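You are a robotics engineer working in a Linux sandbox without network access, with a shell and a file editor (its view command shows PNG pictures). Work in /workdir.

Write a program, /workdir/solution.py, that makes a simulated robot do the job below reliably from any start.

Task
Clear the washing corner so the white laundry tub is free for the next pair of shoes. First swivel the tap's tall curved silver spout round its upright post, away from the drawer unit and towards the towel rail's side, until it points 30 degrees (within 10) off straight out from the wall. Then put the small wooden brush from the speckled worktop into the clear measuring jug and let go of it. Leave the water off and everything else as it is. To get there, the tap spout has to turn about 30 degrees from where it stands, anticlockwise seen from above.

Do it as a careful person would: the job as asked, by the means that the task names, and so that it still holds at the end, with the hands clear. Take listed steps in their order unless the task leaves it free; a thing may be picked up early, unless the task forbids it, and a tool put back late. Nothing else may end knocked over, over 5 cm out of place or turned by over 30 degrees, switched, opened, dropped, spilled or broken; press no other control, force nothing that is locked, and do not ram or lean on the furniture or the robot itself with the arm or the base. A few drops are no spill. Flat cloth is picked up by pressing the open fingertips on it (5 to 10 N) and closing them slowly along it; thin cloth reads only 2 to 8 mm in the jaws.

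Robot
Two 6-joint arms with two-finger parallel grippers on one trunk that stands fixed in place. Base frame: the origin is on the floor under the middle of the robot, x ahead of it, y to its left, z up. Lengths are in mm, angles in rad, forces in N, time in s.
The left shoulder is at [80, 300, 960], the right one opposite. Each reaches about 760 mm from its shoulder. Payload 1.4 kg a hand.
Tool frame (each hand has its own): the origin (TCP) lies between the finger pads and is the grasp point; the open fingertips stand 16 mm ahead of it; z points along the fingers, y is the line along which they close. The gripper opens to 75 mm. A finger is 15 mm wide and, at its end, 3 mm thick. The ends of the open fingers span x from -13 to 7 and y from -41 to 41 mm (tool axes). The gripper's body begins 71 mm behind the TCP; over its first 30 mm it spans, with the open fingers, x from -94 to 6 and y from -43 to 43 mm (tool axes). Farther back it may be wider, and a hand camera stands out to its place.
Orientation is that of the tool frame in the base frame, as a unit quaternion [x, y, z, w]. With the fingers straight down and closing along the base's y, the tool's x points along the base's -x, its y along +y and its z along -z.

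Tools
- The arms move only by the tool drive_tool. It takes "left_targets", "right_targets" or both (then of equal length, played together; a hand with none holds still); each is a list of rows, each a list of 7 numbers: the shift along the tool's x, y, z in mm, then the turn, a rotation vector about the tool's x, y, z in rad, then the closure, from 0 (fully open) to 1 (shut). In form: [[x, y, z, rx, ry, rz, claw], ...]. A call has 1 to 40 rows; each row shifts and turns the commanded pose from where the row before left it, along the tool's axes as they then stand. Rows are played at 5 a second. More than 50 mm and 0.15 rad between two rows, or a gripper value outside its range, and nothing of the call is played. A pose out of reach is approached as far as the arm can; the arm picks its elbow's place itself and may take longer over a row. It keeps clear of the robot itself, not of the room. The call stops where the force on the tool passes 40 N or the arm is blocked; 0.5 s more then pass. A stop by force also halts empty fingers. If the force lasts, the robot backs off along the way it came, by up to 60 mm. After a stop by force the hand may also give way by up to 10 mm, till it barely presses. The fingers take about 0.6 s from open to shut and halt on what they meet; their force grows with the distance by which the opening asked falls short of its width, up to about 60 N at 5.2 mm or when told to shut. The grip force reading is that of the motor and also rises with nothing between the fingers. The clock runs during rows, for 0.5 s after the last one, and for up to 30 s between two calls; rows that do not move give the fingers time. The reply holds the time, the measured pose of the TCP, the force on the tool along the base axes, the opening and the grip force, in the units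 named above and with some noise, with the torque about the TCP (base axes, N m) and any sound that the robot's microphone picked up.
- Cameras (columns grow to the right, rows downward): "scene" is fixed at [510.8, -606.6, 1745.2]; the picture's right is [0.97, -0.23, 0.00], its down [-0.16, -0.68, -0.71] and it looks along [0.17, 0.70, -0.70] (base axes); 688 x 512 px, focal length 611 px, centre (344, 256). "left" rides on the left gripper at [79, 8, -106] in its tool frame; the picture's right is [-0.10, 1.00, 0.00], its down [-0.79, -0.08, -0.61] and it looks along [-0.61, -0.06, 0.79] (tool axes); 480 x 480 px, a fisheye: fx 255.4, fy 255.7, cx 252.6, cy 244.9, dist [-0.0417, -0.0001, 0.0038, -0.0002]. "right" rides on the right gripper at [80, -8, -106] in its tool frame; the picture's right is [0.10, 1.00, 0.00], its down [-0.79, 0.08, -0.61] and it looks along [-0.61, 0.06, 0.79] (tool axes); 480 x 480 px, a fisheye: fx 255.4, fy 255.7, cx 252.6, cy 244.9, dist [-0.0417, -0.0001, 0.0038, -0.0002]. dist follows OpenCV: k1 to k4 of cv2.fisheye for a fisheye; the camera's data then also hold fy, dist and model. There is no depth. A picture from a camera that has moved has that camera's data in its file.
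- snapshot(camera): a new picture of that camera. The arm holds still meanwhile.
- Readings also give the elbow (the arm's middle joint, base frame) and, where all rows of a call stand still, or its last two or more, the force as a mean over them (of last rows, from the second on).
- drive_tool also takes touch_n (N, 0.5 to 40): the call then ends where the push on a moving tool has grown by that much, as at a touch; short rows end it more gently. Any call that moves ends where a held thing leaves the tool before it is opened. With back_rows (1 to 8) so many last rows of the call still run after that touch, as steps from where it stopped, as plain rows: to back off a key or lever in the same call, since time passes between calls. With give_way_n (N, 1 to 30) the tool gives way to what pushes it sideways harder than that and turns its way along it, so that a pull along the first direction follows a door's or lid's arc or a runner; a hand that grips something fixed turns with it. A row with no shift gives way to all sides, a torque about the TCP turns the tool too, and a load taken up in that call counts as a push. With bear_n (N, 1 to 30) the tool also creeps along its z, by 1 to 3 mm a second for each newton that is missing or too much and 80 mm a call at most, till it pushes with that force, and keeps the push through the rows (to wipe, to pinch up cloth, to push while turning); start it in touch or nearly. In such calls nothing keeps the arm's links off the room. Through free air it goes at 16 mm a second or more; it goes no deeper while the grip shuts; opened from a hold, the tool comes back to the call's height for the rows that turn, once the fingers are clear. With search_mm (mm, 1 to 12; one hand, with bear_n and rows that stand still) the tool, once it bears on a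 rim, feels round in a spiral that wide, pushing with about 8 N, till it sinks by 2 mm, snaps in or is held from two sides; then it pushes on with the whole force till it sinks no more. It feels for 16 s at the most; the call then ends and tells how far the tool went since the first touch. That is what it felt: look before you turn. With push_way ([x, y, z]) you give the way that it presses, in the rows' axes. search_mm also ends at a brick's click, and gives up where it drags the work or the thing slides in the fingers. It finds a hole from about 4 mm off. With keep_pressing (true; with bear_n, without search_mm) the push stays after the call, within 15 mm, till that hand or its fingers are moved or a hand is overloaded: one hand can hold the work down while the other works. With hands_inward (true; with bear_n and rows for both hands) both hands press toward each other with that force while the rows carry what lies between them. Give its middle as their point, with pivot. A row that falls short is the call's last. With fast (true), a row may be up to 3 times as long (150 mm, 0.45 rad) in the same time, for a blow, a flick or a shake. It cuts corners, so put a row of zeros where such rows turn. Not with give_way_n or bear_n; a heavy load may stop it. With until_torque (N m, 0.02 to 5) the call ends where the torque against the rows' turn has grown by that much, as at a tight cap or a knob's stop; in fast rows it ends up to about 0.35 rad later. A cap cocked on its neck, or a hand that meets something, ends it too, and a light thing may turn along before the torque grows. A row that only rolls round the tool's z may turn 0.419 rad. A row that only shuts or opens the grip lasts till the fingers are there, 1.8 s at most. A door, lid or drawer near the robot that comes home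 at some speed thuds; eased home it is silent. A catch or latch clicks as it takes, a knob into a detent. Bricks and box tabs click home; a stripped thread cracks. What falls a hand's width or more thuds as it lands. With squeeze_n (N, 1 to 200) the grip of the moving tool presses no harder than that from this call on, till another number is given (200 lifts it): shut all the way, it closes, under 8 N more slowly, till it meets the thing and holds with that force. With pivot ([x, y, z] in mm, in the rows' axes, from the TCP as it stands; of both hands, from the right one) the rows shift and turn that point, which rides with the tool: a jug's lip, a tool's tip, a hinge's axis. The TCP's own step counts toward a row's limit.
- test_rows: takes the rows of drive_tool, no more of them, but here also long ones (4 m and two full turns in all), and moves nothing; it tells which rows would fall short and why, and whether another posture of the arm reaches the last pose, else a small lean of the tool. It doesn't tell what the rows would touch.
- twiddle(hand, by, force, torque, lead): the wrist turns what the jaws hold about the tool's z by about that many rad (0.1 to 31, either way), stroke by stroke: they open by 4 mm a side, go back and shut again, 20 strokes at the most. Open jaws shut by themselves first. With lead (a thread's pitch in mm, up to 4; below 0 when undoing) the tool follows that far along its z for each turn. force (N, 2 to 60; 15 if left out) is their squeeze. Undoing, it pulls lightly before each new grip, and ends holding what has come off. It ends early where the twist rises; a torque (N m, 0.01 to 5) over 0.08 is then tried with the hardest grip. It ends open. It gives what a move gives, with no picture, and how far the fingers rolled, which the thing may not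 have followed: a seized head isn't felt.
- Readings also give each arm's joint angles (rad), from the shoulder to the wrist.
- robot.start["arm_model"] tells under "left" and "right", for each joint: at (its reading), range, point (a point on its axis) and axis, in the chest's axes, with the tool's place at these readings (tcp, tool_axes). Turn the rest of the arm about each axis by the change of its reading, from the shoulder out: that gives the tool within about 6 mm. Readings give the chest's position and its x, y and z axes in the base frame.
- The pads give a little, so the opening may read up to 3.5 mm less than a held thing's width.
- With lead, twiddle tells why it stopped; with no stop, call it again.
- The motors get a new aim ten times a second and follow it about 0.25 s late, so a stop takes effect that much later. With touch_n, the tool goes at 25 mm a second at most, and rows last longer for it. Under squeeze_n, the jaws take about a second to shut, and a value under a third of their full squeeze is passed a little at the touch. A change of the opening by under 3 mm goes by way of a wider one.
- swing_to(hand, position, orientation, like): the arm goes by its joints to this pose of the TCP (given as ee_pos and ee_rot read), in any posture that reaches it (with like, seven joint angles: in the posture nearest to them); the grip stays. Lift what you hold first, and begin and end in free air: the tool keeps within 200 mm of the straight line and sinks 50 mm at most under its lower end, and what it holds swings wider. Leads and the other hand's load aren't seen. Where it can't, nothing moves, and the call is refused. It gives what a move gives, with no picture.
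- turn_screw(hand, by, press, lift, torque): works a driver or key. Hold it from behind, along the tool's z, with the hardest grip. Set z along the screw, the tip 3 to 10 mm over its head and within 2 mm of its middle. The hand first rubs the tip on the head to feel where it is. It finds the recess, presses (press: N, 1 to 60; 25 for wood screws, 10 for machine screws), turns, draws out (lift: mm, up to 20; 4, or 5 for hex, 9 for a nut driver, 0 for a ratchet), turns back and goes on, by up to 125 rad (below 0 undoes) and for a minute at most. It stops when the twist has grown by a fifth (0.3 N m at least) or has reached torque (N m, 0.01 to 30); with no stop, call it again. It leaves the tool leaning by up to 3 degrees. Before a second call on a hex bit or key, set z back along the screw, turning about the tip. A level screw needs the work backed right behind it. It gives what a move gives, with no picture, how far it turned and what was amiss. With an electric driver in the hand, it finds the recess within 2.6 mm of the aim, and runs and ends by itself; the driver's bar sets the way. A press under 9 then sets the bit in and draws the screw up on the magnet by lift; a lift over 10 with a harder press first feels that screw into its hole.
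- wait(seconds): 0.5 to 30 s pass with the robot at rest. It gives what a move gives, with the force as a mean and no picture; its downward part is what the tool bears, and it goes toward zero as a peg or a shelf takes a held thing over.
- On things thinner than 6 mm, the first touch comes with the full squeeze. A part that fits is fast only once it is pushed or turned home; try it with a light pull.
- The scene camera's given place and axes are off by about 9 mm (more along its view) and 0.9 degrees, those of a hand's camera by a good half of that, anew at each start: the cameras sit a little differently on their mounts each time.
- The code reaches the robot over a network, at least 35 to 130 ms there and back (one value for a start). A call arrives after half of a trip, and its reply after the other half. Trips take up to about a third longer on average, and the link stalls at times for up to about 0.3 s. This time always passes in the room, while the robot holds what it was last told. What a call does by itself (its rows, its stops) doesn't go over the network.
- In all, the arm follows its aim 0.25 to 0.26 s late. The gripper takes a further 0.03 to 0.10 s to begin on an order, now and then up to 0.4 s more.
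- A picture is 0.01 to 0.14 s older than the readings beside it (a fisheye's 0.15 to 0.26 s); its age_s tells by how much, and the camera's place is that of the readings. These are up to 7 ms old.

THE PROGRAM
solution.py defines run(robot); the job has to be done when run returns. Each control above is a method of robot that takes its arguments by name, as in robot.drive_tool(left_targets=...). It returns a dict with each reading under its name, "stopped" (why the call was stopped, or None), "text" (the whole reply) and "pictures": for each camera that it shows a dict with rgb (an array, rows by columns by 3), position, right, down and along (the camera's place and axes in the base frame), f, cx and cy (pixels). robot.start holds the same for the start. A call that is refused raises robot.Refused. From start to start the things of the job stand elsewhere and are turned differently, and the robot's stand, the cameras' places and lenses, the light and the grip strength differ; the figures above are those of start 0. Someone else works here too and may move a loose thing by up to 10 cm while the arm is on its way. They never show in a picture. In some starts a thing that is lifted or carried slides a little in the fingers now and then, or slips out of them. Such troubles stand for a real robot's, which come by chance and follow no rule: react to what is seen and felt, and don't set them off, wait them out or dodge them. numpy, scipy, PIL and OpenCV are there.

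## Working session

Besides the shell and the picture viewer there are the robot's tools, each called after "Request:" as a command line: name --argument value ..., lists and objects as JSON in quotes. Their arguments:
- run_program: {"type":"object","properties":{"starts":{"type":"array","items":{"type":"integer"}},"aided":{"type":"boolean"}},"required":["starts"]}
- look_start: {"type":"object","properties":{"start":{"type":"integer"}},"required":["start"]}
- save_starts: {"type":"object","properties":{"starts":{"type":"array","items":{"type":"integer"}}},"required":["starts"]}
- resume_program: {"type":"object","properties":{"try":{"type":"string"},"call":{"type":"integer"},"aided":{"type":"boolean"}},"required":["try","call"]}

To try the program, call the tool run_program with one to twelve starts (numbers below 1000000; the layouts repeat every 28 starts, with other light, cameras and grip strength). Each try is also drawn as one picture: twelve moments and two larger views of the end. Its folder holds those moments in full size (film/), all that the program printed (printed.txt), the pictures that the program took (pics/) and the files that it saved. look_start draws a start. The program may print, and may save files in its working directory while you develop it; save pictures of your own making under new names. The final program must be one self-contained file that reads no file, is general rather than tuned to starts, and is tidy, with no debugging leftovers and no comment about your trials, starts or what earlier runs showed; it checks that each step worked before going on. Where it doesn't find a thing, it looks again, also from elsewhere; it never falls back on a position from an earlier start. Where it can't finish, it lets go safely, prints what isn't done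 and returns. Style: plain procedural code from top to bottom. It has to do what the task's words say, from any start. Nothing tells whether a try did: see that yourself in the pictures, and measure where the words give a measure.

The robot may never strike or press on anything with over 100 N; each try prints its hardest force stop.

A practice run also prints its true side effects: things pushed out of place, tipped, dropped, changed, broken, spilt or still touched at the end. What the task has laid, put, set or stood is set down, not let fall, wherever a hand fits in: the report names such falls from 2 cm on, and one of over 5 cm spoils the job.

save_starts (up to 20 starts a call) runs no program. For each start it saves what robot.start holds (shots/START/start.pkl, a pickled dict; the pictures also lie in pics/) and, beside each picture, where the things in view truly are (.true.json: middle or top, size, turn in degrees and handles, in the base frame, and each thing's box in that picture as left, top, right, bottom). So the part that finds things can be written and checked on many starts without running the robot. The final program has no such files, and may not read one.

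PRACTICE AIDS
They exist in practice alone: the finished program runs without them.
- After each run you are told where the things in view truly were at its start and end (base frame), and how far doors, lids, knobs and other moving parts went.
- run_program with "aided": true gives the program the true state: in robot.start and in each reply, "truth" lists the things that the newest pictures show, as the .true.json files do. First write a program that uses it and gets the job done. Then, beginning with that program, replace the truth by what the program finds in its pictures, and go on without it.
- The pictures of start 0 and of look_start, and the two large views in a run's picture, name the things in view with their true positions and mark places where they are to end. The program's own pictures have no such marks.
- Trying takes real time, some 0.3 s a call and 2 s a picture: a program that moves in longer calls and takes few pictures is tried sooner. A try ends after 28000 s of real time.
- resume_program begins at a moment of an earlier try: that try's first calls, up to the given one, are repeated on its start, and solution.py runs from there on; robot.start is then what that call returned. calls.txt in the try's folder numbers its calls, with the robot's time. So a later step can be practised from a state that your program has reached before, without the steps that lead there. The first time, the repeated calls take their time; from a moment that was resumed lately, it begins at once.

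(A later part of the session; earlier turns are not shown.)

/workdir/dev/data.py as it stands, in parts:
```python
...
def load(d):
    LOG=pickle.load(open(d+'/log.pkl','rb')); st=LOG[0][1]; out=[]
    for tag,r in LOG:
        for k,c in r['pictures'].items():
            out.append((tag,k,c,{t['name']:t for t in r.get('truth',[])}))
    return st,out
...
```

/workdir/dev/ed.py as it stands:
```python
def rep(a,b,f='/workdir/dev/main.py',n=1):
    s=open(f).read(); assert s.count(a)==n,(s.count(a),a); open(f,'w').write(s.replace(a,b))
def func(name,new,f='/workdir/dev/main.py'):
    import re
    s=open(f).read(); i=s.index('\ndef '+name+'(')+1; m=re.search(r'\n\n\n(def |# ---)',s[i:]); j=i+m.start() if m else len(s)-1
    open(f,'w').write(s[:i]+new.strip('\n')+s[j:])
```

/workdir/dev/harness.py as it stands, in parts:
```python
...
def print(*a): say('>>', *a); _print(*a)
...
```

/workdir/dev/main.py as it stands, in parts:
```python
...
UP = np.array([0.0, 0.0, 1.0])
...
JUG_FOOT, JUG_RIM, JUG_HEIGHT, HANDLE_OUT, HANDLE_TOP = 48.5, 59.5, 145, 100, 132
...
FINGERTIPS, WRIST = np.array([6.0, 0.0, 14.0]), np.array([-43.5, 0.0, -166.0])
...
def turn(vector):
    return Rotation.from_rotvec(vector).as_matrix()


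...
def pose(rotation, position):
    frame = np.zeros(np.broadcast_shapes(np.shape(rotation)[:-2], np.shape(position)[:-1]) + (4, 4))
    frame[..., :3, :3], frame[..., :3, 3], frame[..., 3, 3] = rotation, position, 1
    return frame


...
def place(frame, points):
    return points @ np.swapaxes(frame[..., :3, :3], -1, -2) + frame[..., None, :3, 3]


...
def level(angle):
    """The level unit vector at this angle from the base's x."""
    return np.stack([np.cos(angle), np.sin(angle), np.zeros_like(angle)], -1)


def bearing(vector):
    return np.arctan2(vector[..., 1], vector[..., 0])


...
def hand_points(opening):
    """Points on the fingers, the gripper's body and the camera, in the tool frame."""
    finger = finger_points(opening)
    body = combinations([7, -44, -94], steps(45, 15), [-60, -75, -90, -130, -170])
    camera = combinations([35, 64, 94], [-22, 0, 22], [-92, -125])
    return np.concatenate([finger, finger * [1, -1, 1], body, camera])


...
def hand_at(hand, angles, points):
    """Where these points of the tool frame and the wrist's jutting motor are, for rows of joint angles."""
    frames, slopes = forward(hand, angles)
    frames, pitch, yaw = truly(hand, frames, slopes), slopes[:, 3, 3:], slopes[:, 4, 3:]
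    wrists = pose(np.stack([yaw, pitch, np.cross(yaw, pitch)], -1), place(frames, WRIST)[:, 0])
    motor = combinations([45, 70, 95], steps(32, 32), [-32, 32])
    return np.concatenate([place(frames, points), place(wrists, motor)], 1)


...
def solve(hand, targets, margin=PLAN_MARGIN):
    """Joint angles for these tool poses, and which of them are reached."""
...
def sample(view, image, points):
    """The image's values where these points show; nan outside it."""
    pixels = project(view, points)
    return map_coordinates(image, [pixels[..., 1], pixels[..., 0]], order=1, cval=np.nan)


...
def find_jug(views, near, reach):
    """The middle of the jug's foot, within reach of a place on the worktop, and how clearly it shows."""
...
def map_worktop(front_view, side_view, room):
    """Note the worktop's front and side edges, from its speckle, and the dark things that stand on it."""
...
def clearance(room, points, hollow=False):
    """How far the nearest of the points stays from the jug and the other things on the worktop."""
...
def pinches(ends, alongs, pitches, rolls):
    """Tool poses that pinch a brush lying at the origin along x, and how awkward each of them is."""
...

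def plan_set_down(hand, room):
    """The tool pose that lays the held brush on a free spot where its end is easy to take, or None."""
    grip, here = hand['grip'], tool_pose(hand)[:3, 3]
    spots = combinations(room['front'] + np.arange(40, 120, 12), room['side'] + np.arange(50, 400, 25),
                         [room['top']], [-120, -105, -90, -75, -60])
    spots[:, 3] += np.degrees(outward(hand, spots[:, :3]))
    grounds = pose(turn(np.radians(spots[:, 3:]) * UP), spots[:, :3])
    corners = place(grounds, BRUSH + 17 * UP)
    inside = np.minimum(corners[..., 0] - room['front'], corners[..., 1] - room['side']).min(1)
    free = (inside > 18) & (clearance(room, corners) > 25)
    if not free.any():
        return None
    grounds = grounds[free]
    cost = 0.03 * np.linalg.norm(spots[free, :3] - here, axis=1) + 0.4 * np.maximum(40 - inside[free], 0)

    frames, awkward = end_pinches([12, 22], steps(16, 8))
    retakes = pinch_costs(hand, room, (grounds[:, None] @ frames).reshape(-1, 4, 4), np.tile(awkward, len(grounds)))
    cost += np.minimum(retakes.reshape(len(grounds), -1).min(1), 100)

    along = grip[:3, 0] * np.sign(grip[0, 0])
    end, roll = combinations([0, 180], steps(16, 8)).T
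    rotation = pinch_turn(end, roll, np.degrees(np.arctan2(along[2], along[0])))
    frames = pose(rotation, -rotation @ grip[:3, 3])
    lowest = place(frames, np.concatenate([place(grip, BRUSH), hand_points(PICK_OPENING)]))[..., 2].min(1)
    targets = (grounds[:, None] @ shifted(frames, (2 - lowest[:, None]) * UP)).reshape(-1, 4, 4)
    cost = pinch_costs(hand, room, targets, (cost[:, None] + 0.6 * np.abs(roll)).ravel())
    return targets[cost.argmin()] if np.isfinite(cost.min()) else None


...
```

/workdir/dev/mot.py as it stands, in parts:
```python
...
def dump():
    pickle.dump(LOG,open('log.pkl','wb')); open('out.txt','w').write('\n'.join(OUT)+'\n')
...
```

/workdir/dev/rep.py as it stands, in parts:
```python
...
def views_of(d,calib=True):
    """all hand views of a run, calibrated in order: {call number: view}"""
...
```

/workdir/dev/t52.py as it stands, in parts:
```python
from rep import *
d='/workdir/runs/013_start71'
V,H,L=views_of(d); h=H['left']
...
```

```bash
cd /workdir/dev && cat > t53.py <<'E'
from rep import *
import inspect
d='/workdir/runs/013_start71'
V,H,L=views_of(d); h=H['left']
room={'top':866.1,'jug':np.array([634,202,867.6]),'handle':np.radians(348)}; map_worktop(V[27],V[29],room)
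h['grip']=pose(turn([0,np.radians(22),0]),[20.6,0,-10.2]); h['reply']=L[44][2]
src=inspect.getsource(M.plan_set_down).replace("    return targets[cost.argmin()]","    return locals()\n    return targets[cost.argmin()]")
g=dict(vars(M)); exec(src,g); l=g['plan_set_down'](h,room)
S=l['spots'][l['free']]; re=l['retakes'].reshape(len(S),-1).min(1); c=l['cost'].reshape(len(S),-1).min(1)
for i in np.argsort(c)[:6]: print(S[i],'total %.0f retake %.0f inside %.0f'%(c[i],re[i],l['inside'][l['free']][i]))
print()
for i in np.argsort(re+c/1000)[:8]: print(S[i],'total %.0f retake %.0f inside %.0f'%(c[i],re[i],l['inside'][l['free']][i]))
E
python3 t53.py
```

```text
[536.  357.  866.1 -83.2] total 9 retake 0 inside 44
[ 536.   307.   866.1 -119.2] total 11 retake 0 inside 31
[536.  357.  866.1 -68.2] total 11 retake 0 inside 35
[ 536.   282.   866.1 -122.2] total 12 retake 0 inside 30
[524.  357.  866.1 -83. ] total 12 retake 0 inside 31
[536.  332.  866.1 -86.2] total 13 retake 0 inside 45

[536.  357.  866.1 -83.2] total 9 retake 0 inside 44
[ 536.   307.   866.1 -119.2] total 11 retake 0 inside 31
[536.  357.  866.1 -68.2] total 11 retake 0 inside 35
[ 536.   282.   866.1 -122.2] total 12 retake 0 inside 30
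[524.  357.  866.1 -83. ] total 12 retake 0 inside 31
[536.  332.  866.1 -86.2] total 13 retake 0 inside 45
[ 536.   332.   866.1 -101.2] total 13 retake 0 inside 41
[524.  257.  866.1 -95.3] total 14 retake 0 inside 32
```

```bash
cd /workdir/dev && cat >> t53.py <<'E'
print()
for i in range(len(S)):
    if S[i,0]==536 and S[i,1]==307: print(S[i],'total %.0f retake %.0f'%(c[i],re[i]))
for yaw,z in ((-103,869),(-103,866.1),(-104.2,866.1)):
  for xy in ((536,305),(536,307)):
    T=pose(turn(np.radians(yaw)*UP),[*xy,z])@pinches([180],[-22],[14,22],[0])[0]; q,ok=solve(h,T); P=hand_at(h,q,hand_points(60)); g=clearance(room,P[:,:,None]); print(yaw,z,xy,ok,q[1]*57.3,g.min(1),P[1,g[1].argmin()],P[1,-18:].min(0),P[1,-18:].max(0))
E
python3 t53.py | tail -12
```

```text
[ 536.   307.   866.1 -119.2] total 11 retake 0
[ 536.   307.   866.1 -104.2] total 14 retake 6
[536.  307.  866.1 -89.2] total 18 retake 8
[536.  307.  866.1 -74.2] total 38 retake 0
[536.  307.  866.1 -59.2] total 101 retake 0
-103 869 (536, 305) [ True  True] [ 16.   45.4  69.   64.6 111.8 -85. ] [0. 0.] [ 586.7  204.1 1004.2] [ 544.   135.7 1003.8] [ 610.8  211.3 1068.7]
-103 869 (536, 307) [ True  True] [ 15.7  45.3  69.4  64.3 111.8 -85.2] [0. 0.] [ 586.7  206.4 1004.4] [ 544.2  138.  1003.9] [ 610.8  213.5 1068.8]
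-103 866.1 (536, 305) [ True  True] [ 16.   45.6  69.5  64.  111.8 -85. ] [0. 0.] [ 586.7  204.1 1001.3] [ 544.   135.7 1000.9] [ 610.8  211.3 1065.8]
-103 866.1 (536, 307) [ True  True] [ 15.7  45.4  69.8  63.8 111.8 -85.2] [0. 0.] [ 586.7  206.4 1001.5] [ 544.2  138.  1001. ] [ 610.8  213.5 1065.9]
-104.2 866.1 (536, 305) [ True  True] [ 16.   44.7  71.   62.9 111.8 -86.3] [0. 0.] [ 584.6  204.6 1002. ] [ 541.4  136.2 1001.4] [ 608.6  211.9 1066.6]
-104.2 866.1 (536, 307) [ True  True] [ 15.8  44.5  71.3  62.6 111.8 -86.5] [0. 0.] [ 584.6  206.9 1002.1] [ 541.5  138.5 1001.5] [ 608.7  214.2 1066.8]
```

```bash
cd /workdir/dev && cat > p8.py <<'E'
from ed import *
rep("place(frames, WRIST)[:, 0])","place(frames, WRIST[None])[:, 0])")
E
python3 p8.py; python3 t46.py | tail -4; cat > t54.py <<'E'
from rep import *
import glob
D={}
for d in sorted(glob.glob('/workdir/runs/01[239]*')):
    try: V,H,L=views_of(d)
    except FileNotFoundError: continue
    cs=[c for c in V if V[c]['hand']=='left'][1:]
    if len(cs)<4: continue
    w=[c for c in V if V[c]['hand']=='right' and c>cs[2]][0]
    vs=[V[c] for c in cs[:3]+[w]]; t=vs[0]['truth']['measuring jug']; a=np.radians(t['yaw'])
    foot=np.r_[np.array(t['centre'][:2])-14.4*np.array([np.cos(a),np.sin(a)]),870]
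    out=[]
    for v in vs:
        f,s=find_jug([v],foot,8); out.append(({k:v[k] for k in ('camera','f','fy','cx','cy','dist','tint')},f))
    f,s=find_jug(vs[:3],foot,8)
    D[d[-11:]]=(out,f,t['yaw'])
pickle.dump(D,open('/tmp/hd.pkl','wb'))
E
time python3 t54.py; cat > t55.py <<'E'
from rep import *
D=pickle.load(open('/tmp/hd.pkl','rb')); A=np.arange(0,360,4)
def votes(view,foot):
    bars = foot + (HANDLE_OUT - 7) * level(np.radians(A))[:, None] + np.linspace(40, 120, 9)[:, None] * UP
    aside = 16 * level(bearing(bars - view['camera'][:3, 3]) + np.pi / 2)
    middle, one, other = (sample(view, view['tint'], bars + by) for by in (0, aside, -aside))
    return np.nan_to_num(np.clip(middle - np.maximum(one, other), -20, 20)).mean(1)
for k,(out,f,yaw) in D.items():
    vs=[votes(v,f) for v,_ in out]; r=[]
    for s in (sum(vs[:3]),sum(vs),sum(vs[:3])+votes(*out[3])):
        e=(A-yaw+180)%360-180; r.append('%4d %5.1f %5.1f'%(e[s.argmax()],s[abs(e)<12].max(),s[abs(e)>20].max()))
    print(k,'%4d'%yaw,' | '.join(r))
E
python3 t55.py
```

```text
setdown 15 MB 4.2s
lowering 169 MB 3.0s
pinch 25 MB 1.1s
rss 365.724
012_start57 -132 -104   6.7  10.6 | -104   6.9  13.9 | -148   1.7   9.8
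012_start65  -87   -5  22.2   3.1 |   -1  27.4   6.9 |   -1  28.2   6.1
012_start67   99    5  22.4   2.7 |    5  24.1   1.5 |    5  23.5   0.4
012_start68  135    1  27.4   3.7 |    5  20.8  15.7 |    1  33.0  13.9
012_start69   92    4  14.1   0.4 |    0  18.4  -0.0 |    0  19.6  -0.5
012_start70  -27   -1   9.1  -1.4 |   -1  19.6   3.4 |   -1  20.1   4.6
013_start71  -12    0  12.4   5.1 |    0  17.6   4.1 |    0  17.7   7.5
013_start72  107   -7  32.7   5.9 |    1  32.2   6.5 |    1  32.8   8.1
013_start73   29   -1  34.7   1.1 |   -1  34.5   6.0 |   -1  36.2   5.9
013_start75   -7    3   4.6  -1.5 |    3  18.6   8.3 |    3  18.8   8.1
013_start76   85    3  39.8   1.2 |    3  58.9   0.4 |   -1  47.7   2.1
013_start79   72    4  24.3   8.0 |    8  25.9   7.7 |    8  21.1   7.0
013_start80   22    2  18.4   2.0 |    2  20.3  15.1 |    2  20.2  15.0
013_start81   92   -4  21.8   0.4 |   -4  31.9  -0.0 |   -4  31.7  -1.2
013_start82  -16    8   0.9  -0.0 |    4  15.5   1.4 |    4  12.2  -4.2
013_start83   -4    0  18.1   2.2 |    0  22.4   5.1 |    0  21.7   4.4
19_start105 -178  174  -4.0   0.6 |    2   3.8   1.7 |  -98   0.5   2.5
019_start77 -178    2   2.4   1.4 |    2   5.0   1.2 |    2   9.3   2.2
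019_start78 -123   -1  24.5   2.3 |    3  30.1  12.6 |   -1  34.6  12.9
019_start91   54  -10   8.9   6.2 |    2  19.3   5.9 |   -2  18.7   5.9
real	0m49.058s
user	1m21.237s
sys	0m1.415s
```

```bash
cd /workdir; wc -l dev/main.py; ls dev runs
```

```text
1035 dev/main.py
dev:
D.pkl
bcal.py
brief.py
brush.py
build.sh
cues.py
data.py
e1.py
e2.py
e3.py
e4.py
ed.py
g.py
harness.py
lib.py
m2.py
main.py
main_v1.py
main_v2.py
manh.py
mot.py
p1.py
p2.py
p3.py
p4.py
p5.py
p6.py
p7.py
p8.py
percep.py
reach.py
rep.py
sheet.py
show.py
summ.py
t1.py
t2.py
t20.py
t21.py
t22.py
t23.py
t24.py
t25.py
t26.py
t27.py
t28.py
t29.py
t3.py
t30.py
t31.py
t32.py
t33.py
t34.py
t35.py
t36.py
t4.py
t40.py
t41.py
t42.py
t43.py
t44.py
t45.py
t46.py
t47.py
t48.py
t49.py
t5.py
t50.py
t51.py
t52.py
t53.py
t54.py
t55.py
t6.py
t7.py
t8.py
t9.py
tapf.py
tips.py
truecam.py
v.py

runs:
003_start0
004_start31
005_start0
006_start31
006_start32
007_start10
007_start13
007_start18
007_start19
007_start2
007_start35
008_start0
009_start10
009_start18
009_start2
009_start7
010_start18
010_start2
010_start3
010_start7
011_start18
011_start57
011_start60
011_start61
011_start62
011_start64
011_start65
011_start66
012_start57
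012_start65
012_start67
012_start68
012_start69
012_start70
013_start71
013_start72
013_start73
013_start75
013_start76
013_start77
013_start78
013_start79
013_start80
013_start81
013_start82
013_start83
014_start77
015_start77
016_start77
017_start77
019_start105
019_start77
019_start78
019_start91
```

```bash
cd /workdir; sed -n 1,420p dev/main.py
```

```text
"""Swivel the tap's spout, then put the brush into the measuring jug.

The right hand pushes the spout round and then watches the jug from the side.
The left hand takes the brush by one end and lowers it upright into the jug.
Lengths are in mm. Poses are 4 x 4 matrices, in the base frame unless named otherwise.
"""
import cv2
import numpy as np
from scipy.ndimage import distance_transform_edt, map_coordinates
from scipy.optimize import least_squares
from scipy.spatial.transform import Rotation

UP = np.array([0.0, 0.0, 1.0])

# The spout. Heights count from the foot of its post, angles from straight out of the wall.
SPOUT_GOAL = np.radians(30)
SPOUT_SPAN, SPOUT_TUBE, SPOUT_BEND, SPOUT_MOUTH = 190, 11.5, 172, 123
# The jug: radii of foot and rim, height, and how far its handle stands out and up.
JUG_FOOT, JUG_RIM, JUG_HEIGHT, HANDLE_OUT, HANDLE_TOP = 48.5, 59.5, 145, 100, 132
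# The brush's corners about its middle, x along it and z towards the bristles.
BRUSH = np.array([[x * i, y * j, z] for i in (-1, 1) for j in (-1, 1) for x, y, z in (
    (49.1, 8.9, -16.2), (37.9, 16.1, -16.2), (20.7, 17, -16.2), (0, 17, -16.2), (37.4, 12.5, 13.6),
    (49.1, 8.9, 2.6), (37.9, 16.1, 2.6), (20.7, 17, 2.6), (0, 17, 2.6), (12, 12.5, 13.6))])
# The gripper: the point between the fingertips and the wrist (tool frame), its openings, its squeeze in N.
FINGERTIPS, WRIST = np.array([6.0, 0.0, 14.0]), np.array([-43.5, 0.0, -166.0])
WIDE, PICK_OPENING, RELEASE_OPENING, SQUEEZE = 75, 60, 48, 30
# How far each joint stays from its limits when a move is planned, and when it is played (rad).
PLAN_MARGIN = np.array([0.06, 0.06, 0.1, 0.07, 0.06, 0.06])
PLAY_MARGIN = 0.025
# The elbow's lower limit (rad), well short of the stretched arm, which no longer follows its aim.
LEAST_ELBOW = 0.5


# ---------------------------------------------------------------- geometry

def turn(vector):
    return Rotation.from_rotvec(vector).as_matrix()


def euler(axes, *degrees):
    angles = np.stack(np.broadcast_arrays(*degrees), -1)
    return Rotation.from_euler(axes, angles, degrees=True).as_matrix()


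def pose(rotation, position):
    frame = np.zeros(np.broadcast_shapes(np.shape(rotation)[:-2], np.shape(position)[:-1]) + (4, 4))
    frame[..., :3, :3], frame[..., :3, 3], frame[..., 3, 3] = rotation, position, 1
    return frame


def shifted(frame, by):
    return pose(frame[..., :3, :3], frame[..., :3, 3] + by)


def place(frame, points):
    return points @ np.swapaxes(frame[..., :3, :3], -1, -2) + frame[..., None, :3, 3]


def between(first, last, share):
    """The pose that share of the way from one pose to another."""
    twist = Rotation.from_matrix(last[..., :3, :3] @ np.swapaxes(first[..., :3, :3], -1, -2)).as_rotvec()
    return pose(turn(share * twist) @ first[..., :3, :3], (1 - share) * first[..., :3, 3] + share * last[..., :3, 3])


def level(angle):
    """The level unit vector at this angle from the base's x."""
    return np.stack([np.cos(angle), np.sin(angle), np.zeros_like(angle)], -1)


def bearing(vector):
    return np.arctan2(vector[..., 1], vector[..., 0])


def facing(position, heading, lean):
    """The tool pose whose fingers lean from straight down towards a heading (both in degrees)."""
    return pose(euler('ZY', heading, 180 - lean), position)


def combinations(*values):
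    return np.stack(np.meshgrid(*values, indexing='ij'), -1).reshape(-1, len(values)).astype(float)


def steps(half, step):
    return step * np.arange(-(half // step), half // step + 1)


def finger_points(opening):
    """Points on the finger of the tool's +y side."""
    return np.array([[x, y, 16 - 74 * back] for back in np.linspace(0, 1, 10)
                     for x in (7, -2 - 92 * back) for y in (opening / 2, opening / 2 + 3 + 20 * back)])


def hand_points(opening):
    """Points on the fingers, the gripper's body and the camera, in the tool frame."""
    finger = finger_points(opening)
    body = combinations([7, -44, -94], steps(45, 15), [-60, -75, -90, -130, -170])
    camera = combinations([35, 64, 94], [-22, 0, 22], [-92, -125])
    return np.concatenate([finger, finger * [1, -1, 1], body, camera])


# ---------------------------------------------------------------- the arms

def read_pose(reply, name):
    return pose(Rotation.from_quat(reply[name + '_ee_rot']).as_matrix(), reply[name + '_ee_pos'])


def make_hand(start, name):
    """All that is known of one arm: its model, its aim (joint angles) and its calibration."""
    model = start['arm_model'][name]
    joints = [i for i, (low, high) in enumerate(model['range']) if high > low]
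    chest = np.array(start['chest position'])
    axes = np.array(model['axis'])[joints]
    mount = np.linalg.inv(read_pose(start, name)) @ given_camera(start['pictures'][name])
    hand = {'name': name, 'rest': np.array(model['at'])[joints], 'limits': np.array(model['range'])[joints],
            'points': np.array(model['point'])[joints] + chest,
            'axes': axes / np.linalg.norm(axes, axis=1)[:, None],
            'tool': pose(Rotation.from_matrix(np.transpose(model['tool_axes'])).as_matrix(),
                         model['tcp'] + chest),
            'mount': mount, 'mount shift': None, 'offsets': np.zeros(6), 'sightings': [],
            'claw': 0.0, 'grip': None, 'reply': start}
    hand['aim'] = hand['rest'].copy()
    hand['limits'][2, 0] = LEAST_ELBOW
    hand['rest slopes'] = forward(hand, hand['rest'][None])[1][0]
    note_picture(hand, start['pictures'][name])
    return hand


def forward(hand, angles):
    """For rows of joint angles: the tool poses as they read, and how each joint shifts and turns them."""
    frame = np.tile(np.eye(4), (len(angles), 1, 1))
    points, axes = [], []
    for point, axis, change in zip(hand['points'], hand['axes'], (angles - hand['rest']).T):
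        points.append(frame[:, :3, :3] @ point + frame[:, :3, 3])
        axes.append(frame[:, :3, :3] @ axis)
        rotation = turn(change[:, None] * axis)
        frame = frame @ pose(rotation, point - rotation @ point)
    frame, points, axes = frame @ hand['tool'], np.stack(points, 1), np.stack(axes, 1)
    return frame, np.concatenate([np.cross(axes, frame[:, None, :3, 3] - points), axes], 2)


def truly(hand, frame, slopes):
    """The tool pose with what the joints' offsets add to its reading; at rest they only turn it."""
    shift = hand['offsets'] @ (slopes - hand['rest slopes'])[..., :3]
    return pose(turn(hand['offsets'] @ slopes[..., 3:]) @ frame[..., :3, :3], frame[..., :3, 3] + shift)


def tool_poses(hand, angles):
    return truly(hand, *forward(hand, np.atleast_2d(angles)))


def hand_at(hand, angles, points):
    """Where these points of the tool frame and the wrist's jutting motor are, for rows of joint angles."""
    frames, slopes = forward(hand, angles)
    frames, pitch, yaw = truly(hand, frames, slopes), slopes[:, 3, 3:], slopes[:, 4, 3:]
    wrists = pose(np.stack([yaw, pitch, np.cross(yaw, pitch)], -1), place(frames, WRIST[None])[:, 0])
    motor = combinations([45, 70, 95], steps(32, 32), [-32, 32])
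    return np.concatenate([place(frames, points), place(wrists, motor)], 1)


def tool_pose(hand):
    """Where the tool has got to."""
    return truly(hand, read_pose(hand['reply'], hand['name']), forward(hand, hand['aim'][None])[1][0])


def solve(hand, targets, margin=PLAN_MARGIN):
    """Joint angles for these tool poses, and which of them are reached."""
    targets = targets.reshape(-1, 4, 4)
    angles = np.tile(hand['rest'], (len(targets), 1))
    for _ in range(40):
        frames, slopes = forward(hand, angles)
        frames = truly(hand, frames, slopes)
        twist = Rotation.from_matrix(targets[:, :3, :3] @ frames[:, :3, :3].transpose(0, 2, 1)).as_rotvec()
        miss = np.concatenate([targets[:, :3, 3] - frames[:, :3, 3], 200 * twist], 1)
        if np.abs(miss).max() < 0.1:
            break
        slopes = slopes * [1, 1, 1, 200, 200, 200]
        change = np.linalg.solve(slopes @ slopes.transpose(0, 2, 1) + 50 * np.eye(6),
                                 slopes @ miss[..., None])[..., 0]
        change /= np.maximum(1, np.abs(change).max(1, keepdims=True) / 0.4)
        angles = np.clip(angles + change, hand['limits'][:, 0] + margin, hand['limits'][:, 1] - margin)
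    return angles, np.linalg.norm(miss, axis=1) < 0.7


def outward(hand, position):
    return bearing(position - hand['points'][0])


def leaned_to_reach(hand, target):
    """Joint angles for the pose, with the fingers leaned away from the shoulder as far as it takes."""
    axis = level(outward(hand, target[:3, 3]) - np.pi / 2)
    leans = turn(np.radians(np.arange(0, 100, 2))[:, None] * axis)
    angles, reached = solve(hand, pose(leans @ target[:3, :3], target[:3, 3]))
    return angles[reached.argmax()]


def opening(hand):
    return hand['reply'][hand['name'] + '_opening']


def drive(robot, hand, path, **options):
    """Play a path of joint angles and come to rest. Tells whether the tool got to its end."""
    name = hand['name']
    frames = forward(hand, np.array([hand['aim'], *path, path[-1]]))[0]
    moves = np.linalg.inv(frames[:-1]) @ frames[1:]
    rows = np.c_[moves[:, :3, 3], Rotation.from_matrix(moves[:, :3, :3]).as_rotvec(),
                 np.full(len(moves), hand['claw'])].tolist()
    for first in range(0, len(rows), 40):
        reply = hand['reply'] = robot.drive_tool(**{name + '_targets': rows[first:first + 40]}, **options)
        if reply['stopped'] or any('out of reach' in key for key in reply):
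            print('The', name, 'hand stopped:', reply['stopped'] or 'out of reach')
            hand['reply'] = robot.wait(seconds=1)
            hand['aim'] = solve(hand, tool_pose(hand), -0.02)[0][0]
            return False
    hand['aim'] = path[-1]
    return np.linalg.norm(lag(hand)) < 35


def joint_path(hand, stops, step):
    """Straight lines in joint angles through the stops, cut into rows of about that many mm."""
    path = []
    for first, last in zip(stops, stops[1:]):
        frames = forward(hand, np.linspace(first, last, 11))[0]
        moves = np.linalg.inv(frames[:-1]) @ frames[1:]
        longest = max(np.linalg.norm(moves[:, :3, 3], axis=1).max(),
                      300 * Rotation.from_matrix(moves[:, :3, :3]).magnitude().max())
        path += list(np.linspace(first, last, int(10 * longest / step) + 2)[1:])


def glide(robot, hand, angles):
    """Go to these joint angles through free air."""
    return drive(robot, hand, joint_path(hand, [hand['aim'], angles], 35))


def move(robot, hand, target, step=12):
    """Go to a nearby pose along a straight line."""
    start = tool_poses(hand, hand['aim'])[0]
    shares = np.linspace(0, 1, int(np.linalg.norm(target[:3, 3] - start[:3, 3]) / 25) + 2)[1:, None]
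    stops = solve(hand, between(start, target, shares), PLAY_MARGIN)[0]
    return drive(robot, hand, joint_path(hand, [hand['aim'], *stops], step))


def lag(hand):
    """How far the tool rests behind its aim."""
    return tool_poses(hand, hand['aim'])[0, :3, 3] - tool_pose(hand)[:3, 3]


def approach(robot, hand, stages):
    """Go slowly through these poses, aiming each so as to make up for the lag after the one before."""
    for stage in stages:
        if np.abs(stage[:3, 3] - tool_pose(hand)[:3, 3]).max() > 1.5:
            if not move(robot, hand, shifted(stage, np.clip(lag(hand), -15, 15)), 8):
                return False
    return True


def set_opening(robot, hand, width):
    """Open the jaws to that width, or with 0 close them on what lies between them."""
    hand['claw'], hand['grip'] = 1 - width / WIDE, None
    return drive(robot, hand, [hand['aim']] * 3, squeeze_n=SQUEEZE)


# ---------------------------------------------------------------- the hand cameras

def given_camera(picture):
    axes = np.transpose([picture['right'], picture['down'], picture['along']])
    return pose(Rotation.from_matrix(axes).as_matrix(), picture['position'])


def lens(view, angle):
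    return 1 + np.polyval([*view['dist'][::-1], 0], angle ** 2)


def project(view, points):
    local = (points - view['camera'][:3, 3]) @ view['camera'][:3, :3]
    radius = np.hypot(local[..., :1], local[..., 1:2]) + 1e-9
    angle = np.minimum(np.arctan2(radius, local[..., 2:]), 1.7)
    return local[..., :2] / radius * angle * lens(view, angle) * [view['f'], view['fy']] + [view['cx'], view['cy']]


def rays(view, pixels):
    flat = (pixels - [view['cx'], view['cy']]) / [view['f'], view['fy']]
    radius = angle = np.linalg.norm(flat, axis=-1, keepdims=True) + 1e-9
    for _ in range(8):
        angle = radius / lens(view, angle)
    return np.concatenate([flat / radius * np.sin(angle), np.cos(angle)], -1) @ view['camera'][:3, :3].T


def sample(view, image, points):
    """The image's values where these points show; nan outside it."""
    pixels = project(view, points)
    return map_coordinates(image, [pixels[..., 1], pixels[..., 0]], order=1, cval=np.nan)


def grown(mask, size):
    return cv2.dilate(mask.astype(np.uint8), np.ones((size, size), np.uint8)) > 0


def opened(mask, size):
    return cv2.morphologyEx(mask.astype(np.uint8), cv2.MORPH_OPEN, np.ones((size, size), np.uint8)) > 0


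def locate_view(hand, view):
    """Give the view its calibrated camera pose, and mark what the hand and the lens's edge hide."""
    calibrated = hand['mount shift'] is not None
    view['tool'] = truly(hand, view['read'], view['slopes'])
    view['camera'] = view['tool'] @ shifted(hand['mount'], hand['mount shift'] if calibrated else 0)
    hidden = np.zeros(view['rgb'].shape[:2], np.uint8)
    finger = finger_points(view['opening'])
    for part in (finger, finger * [1, -1, 1], combinations([10], steps(50, 25), [-58, -95, -150])):
        outline = cv2.convexHull(project(view, place(view['tool'], part)).astype(np.int32))
        cv2.fillConvexPoly(hidden, outline, 1)
    black = cv2.blur(view['rgb'].max(2), (5, 5)) < 14
    rows, columns = np.indices(hidden.shape)
    black &= np.hypot(columns - view['cx'], rows - view['cy']) > 0.8 * view['f']
    black[[0, -1]] = black[:, [0, -1]] = True
    view['hidden'] = grown(hidden, 9 if calibrated else 31) | grown(black, 9)


def room_twist(view):
    """The turn that lines the picture's straight edges up with the room's axes, and its weight."""
    grey = cv2.cvtColor(view['rgb'], cv2.COLOR_RGB2GRAY)
    grey = np.clip(grey * (170 / np.percentile(grey, 70)), 0, 255).astype(np.uint8)
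    lines = cv2.createLineSegmentDetector(cv2.LSD_REFINE_STD, 0.8, 0.6, 1.0).detect(grey)[0].reshape(-1, 2, 2)
    lengths = np.linalg.norm(lines[:, 0] - lines[:, 1], axis=1)
    middles = np.clip(lines.mean(1).astype(int), 0, len(grey) - 1)
    keep = (lengths > 14) & ~grown(view['hidden'], 5)[middles[:, 1], middles[:, 0]]
    ends, lengths = rays(view, lines[keep]), lengths[keep]
    normals, middles = np.cross(ends[:, 0], ends[:, 1]), ends.mean(1)
    normals /= np.linalg.norm(normals, axis=1)[:, None]
    spread = np.hypot(0.5 / lengths, 0.008)

    def slants(twist):
        axes = np.swapaxes(turn(twist), -1, -2)
        return normals @ axes / np.sqrt(np.maximum(1 - (middles @ axes) ** 2, 0.05))

    twists = np.radians(combinations(*[steps(8, 1)] * 3))
    votes = np.exp(-0.5 * (np.abs(slants(twists)).min(2) / np.hypot(spread, 0.012)) ** 2) @ lengths
    twist = twists[(votes - 4000 * (twists ** 2).sum(1)).argmax()]
    for _ in range(8):
        nearest = np.arange(len(lengths)), np.abs(slants(twist)).argmin(1)
        miss = slants(twist)[nearest]
        slopes = np.stack([(slants(twist + 1e-4 * axis)[nearest] - miss) / 1e-4 for axis in np.eye(3)], 1)
        weights = 1 / (spread * (1 + (miss / spread / 1.5) ** 2)) ** 2
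        normal = slopes.T @ (slopes * weights[:, None]) + 200 * np.eye(3)
        twist = twist - np.linalg.solve(normal, slopes.T @ (weights * miss) + 200 * twist)
    return twist, np.linalg.inv(np.linalg.inv(normal) + np.radians(0.5) ** 2 * np.eye(3))


def note_picture(hand, picture):
    """Make a view of a picture, and learn from its straight edges how far the joints read off."""
    view = dict(picture, opening=opening(hand), slopes=forward(hand, hand['aim'][None])[1][0],
                read=given_camera(picture) @ np.linalg.inv(hand['mount']))
    locate_view(hand, view)
    twist, weight = room_twist(view)
    axes = view['slopes'][:, 3:]
    hand['sightings'].append((axes, twist + hand['offsets'] @ axes, weight))
    for _ in range(6):
        normal, total = np.diag(np.radians([0.7, 0.7, 0.7, 2.5, 2.5, 2.5]) ** -2), np.zeros(6)
        for axes, twist, weight in hand['sightings']:
            miss = twist - hand['offsets'] @ axes
            pull = axes @ weight / (1 + miss @ weight @ miss / 6)
            normal, total = normal + pull @ axes.T, total + pull @ twist
        hand['offsets'] = np.linalg.solve(normal, total)
    locate_view(hand, view)
    return view


def look(robot, hand):
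    return note_picture(hand, robot.snapshot(camera=hand['name'])['pictures'][hand['name']])


def look_round(robot, hand, targets):
    """Views from these poses in free air."""
    views = []
    for target in targets:
        glide(robot, hand, leaned_to_reach(hand, target))
        views.append(look(robot, hand))
    for view in views:
        locate_view(hand, view)
    return views


def mount_shift(view):
    """How far the camera sits off its given place, from where the open fingertips show; None if unclear."""
    grey = cv2.cvtColor(view['rgb'], cv2.COLOR_RGB2GRAY)
    tips = []
    for side in (-39, 39):
        left, top = project(view, place(view['tool'], FINGERTIPS + [0, side, 0]))[0].astype(int) - 28
        patch = cv2.resize(grey[top:top + 64, left:left + 56], None, fx=4, fy=4, interpolation=cv2.INTER_CUBIC)
        _, labels = cv2.connectedComponents((patch < np.percentile(patch, [4, 70]).mean()).astype(np.uint8))
        rows, columns = np.nonzero(labels == 1 + np.bincount(labels[-1], minlength=2)[1:].argmax())
        if not len(rows) or rows.min() == 0:
            return None
        apex = np.array([columns[rows <= rows.min() + 6].mean(), rows.min()])
        tips.append([left, top] + (apex + 0.5) / 4 - 0.5)
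    ways = rays(view, np.array(tips)) @ view['tool'][:3, :3]
    ranges, misfit = np.linalg.lstsq(np.c_[-ways[0], ways[1]], [0, 78, 0], rcond=None)[:2]
    camera = (np.linalg.inv(view['tool']) @ view['camera'])[:3, 3]
    shift = FINGERTIPS - camera - ranges @ ways / 2
    return shift if misfit[0] < 3 ** 2 and np.linalg.norm(shift) < 25 else None


def calibrate_camera(robot, hand):
    """Find the camera's place on the hand from a picture of the fingertips against the bare wall."""
    for heading, lean in ((0, 80), (-20, 90), (20, 100)):
        view = look_round(robot, hand, [facing(hand['points'][1] + [400, 0, 200], heading, lean)])[0]
        hand['mount shift'] = mount_shift(view)
        if hand['mount shift'] is not None:
            return


def colours(view):
    """How green and how yellow each pixel is against the picture's own cast, and the smoothed picture."""
    rgb = cv2.GaussianBlur(view['rgb'].astype(np.float32), (0, 0), 1.0) + 3
    red, green, blue = np.log(rgb).transpose(2, 0, 1)
    plain = (rgb.min(2) > 50) & (rgb.max(2) < 252)
    greenness, yellowness = green - red, (red + green) / 2 - blue
    return greenness - np.median(greenness[plain]), yellowness - np.median(yellowness[plain]), rgb, plain
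```

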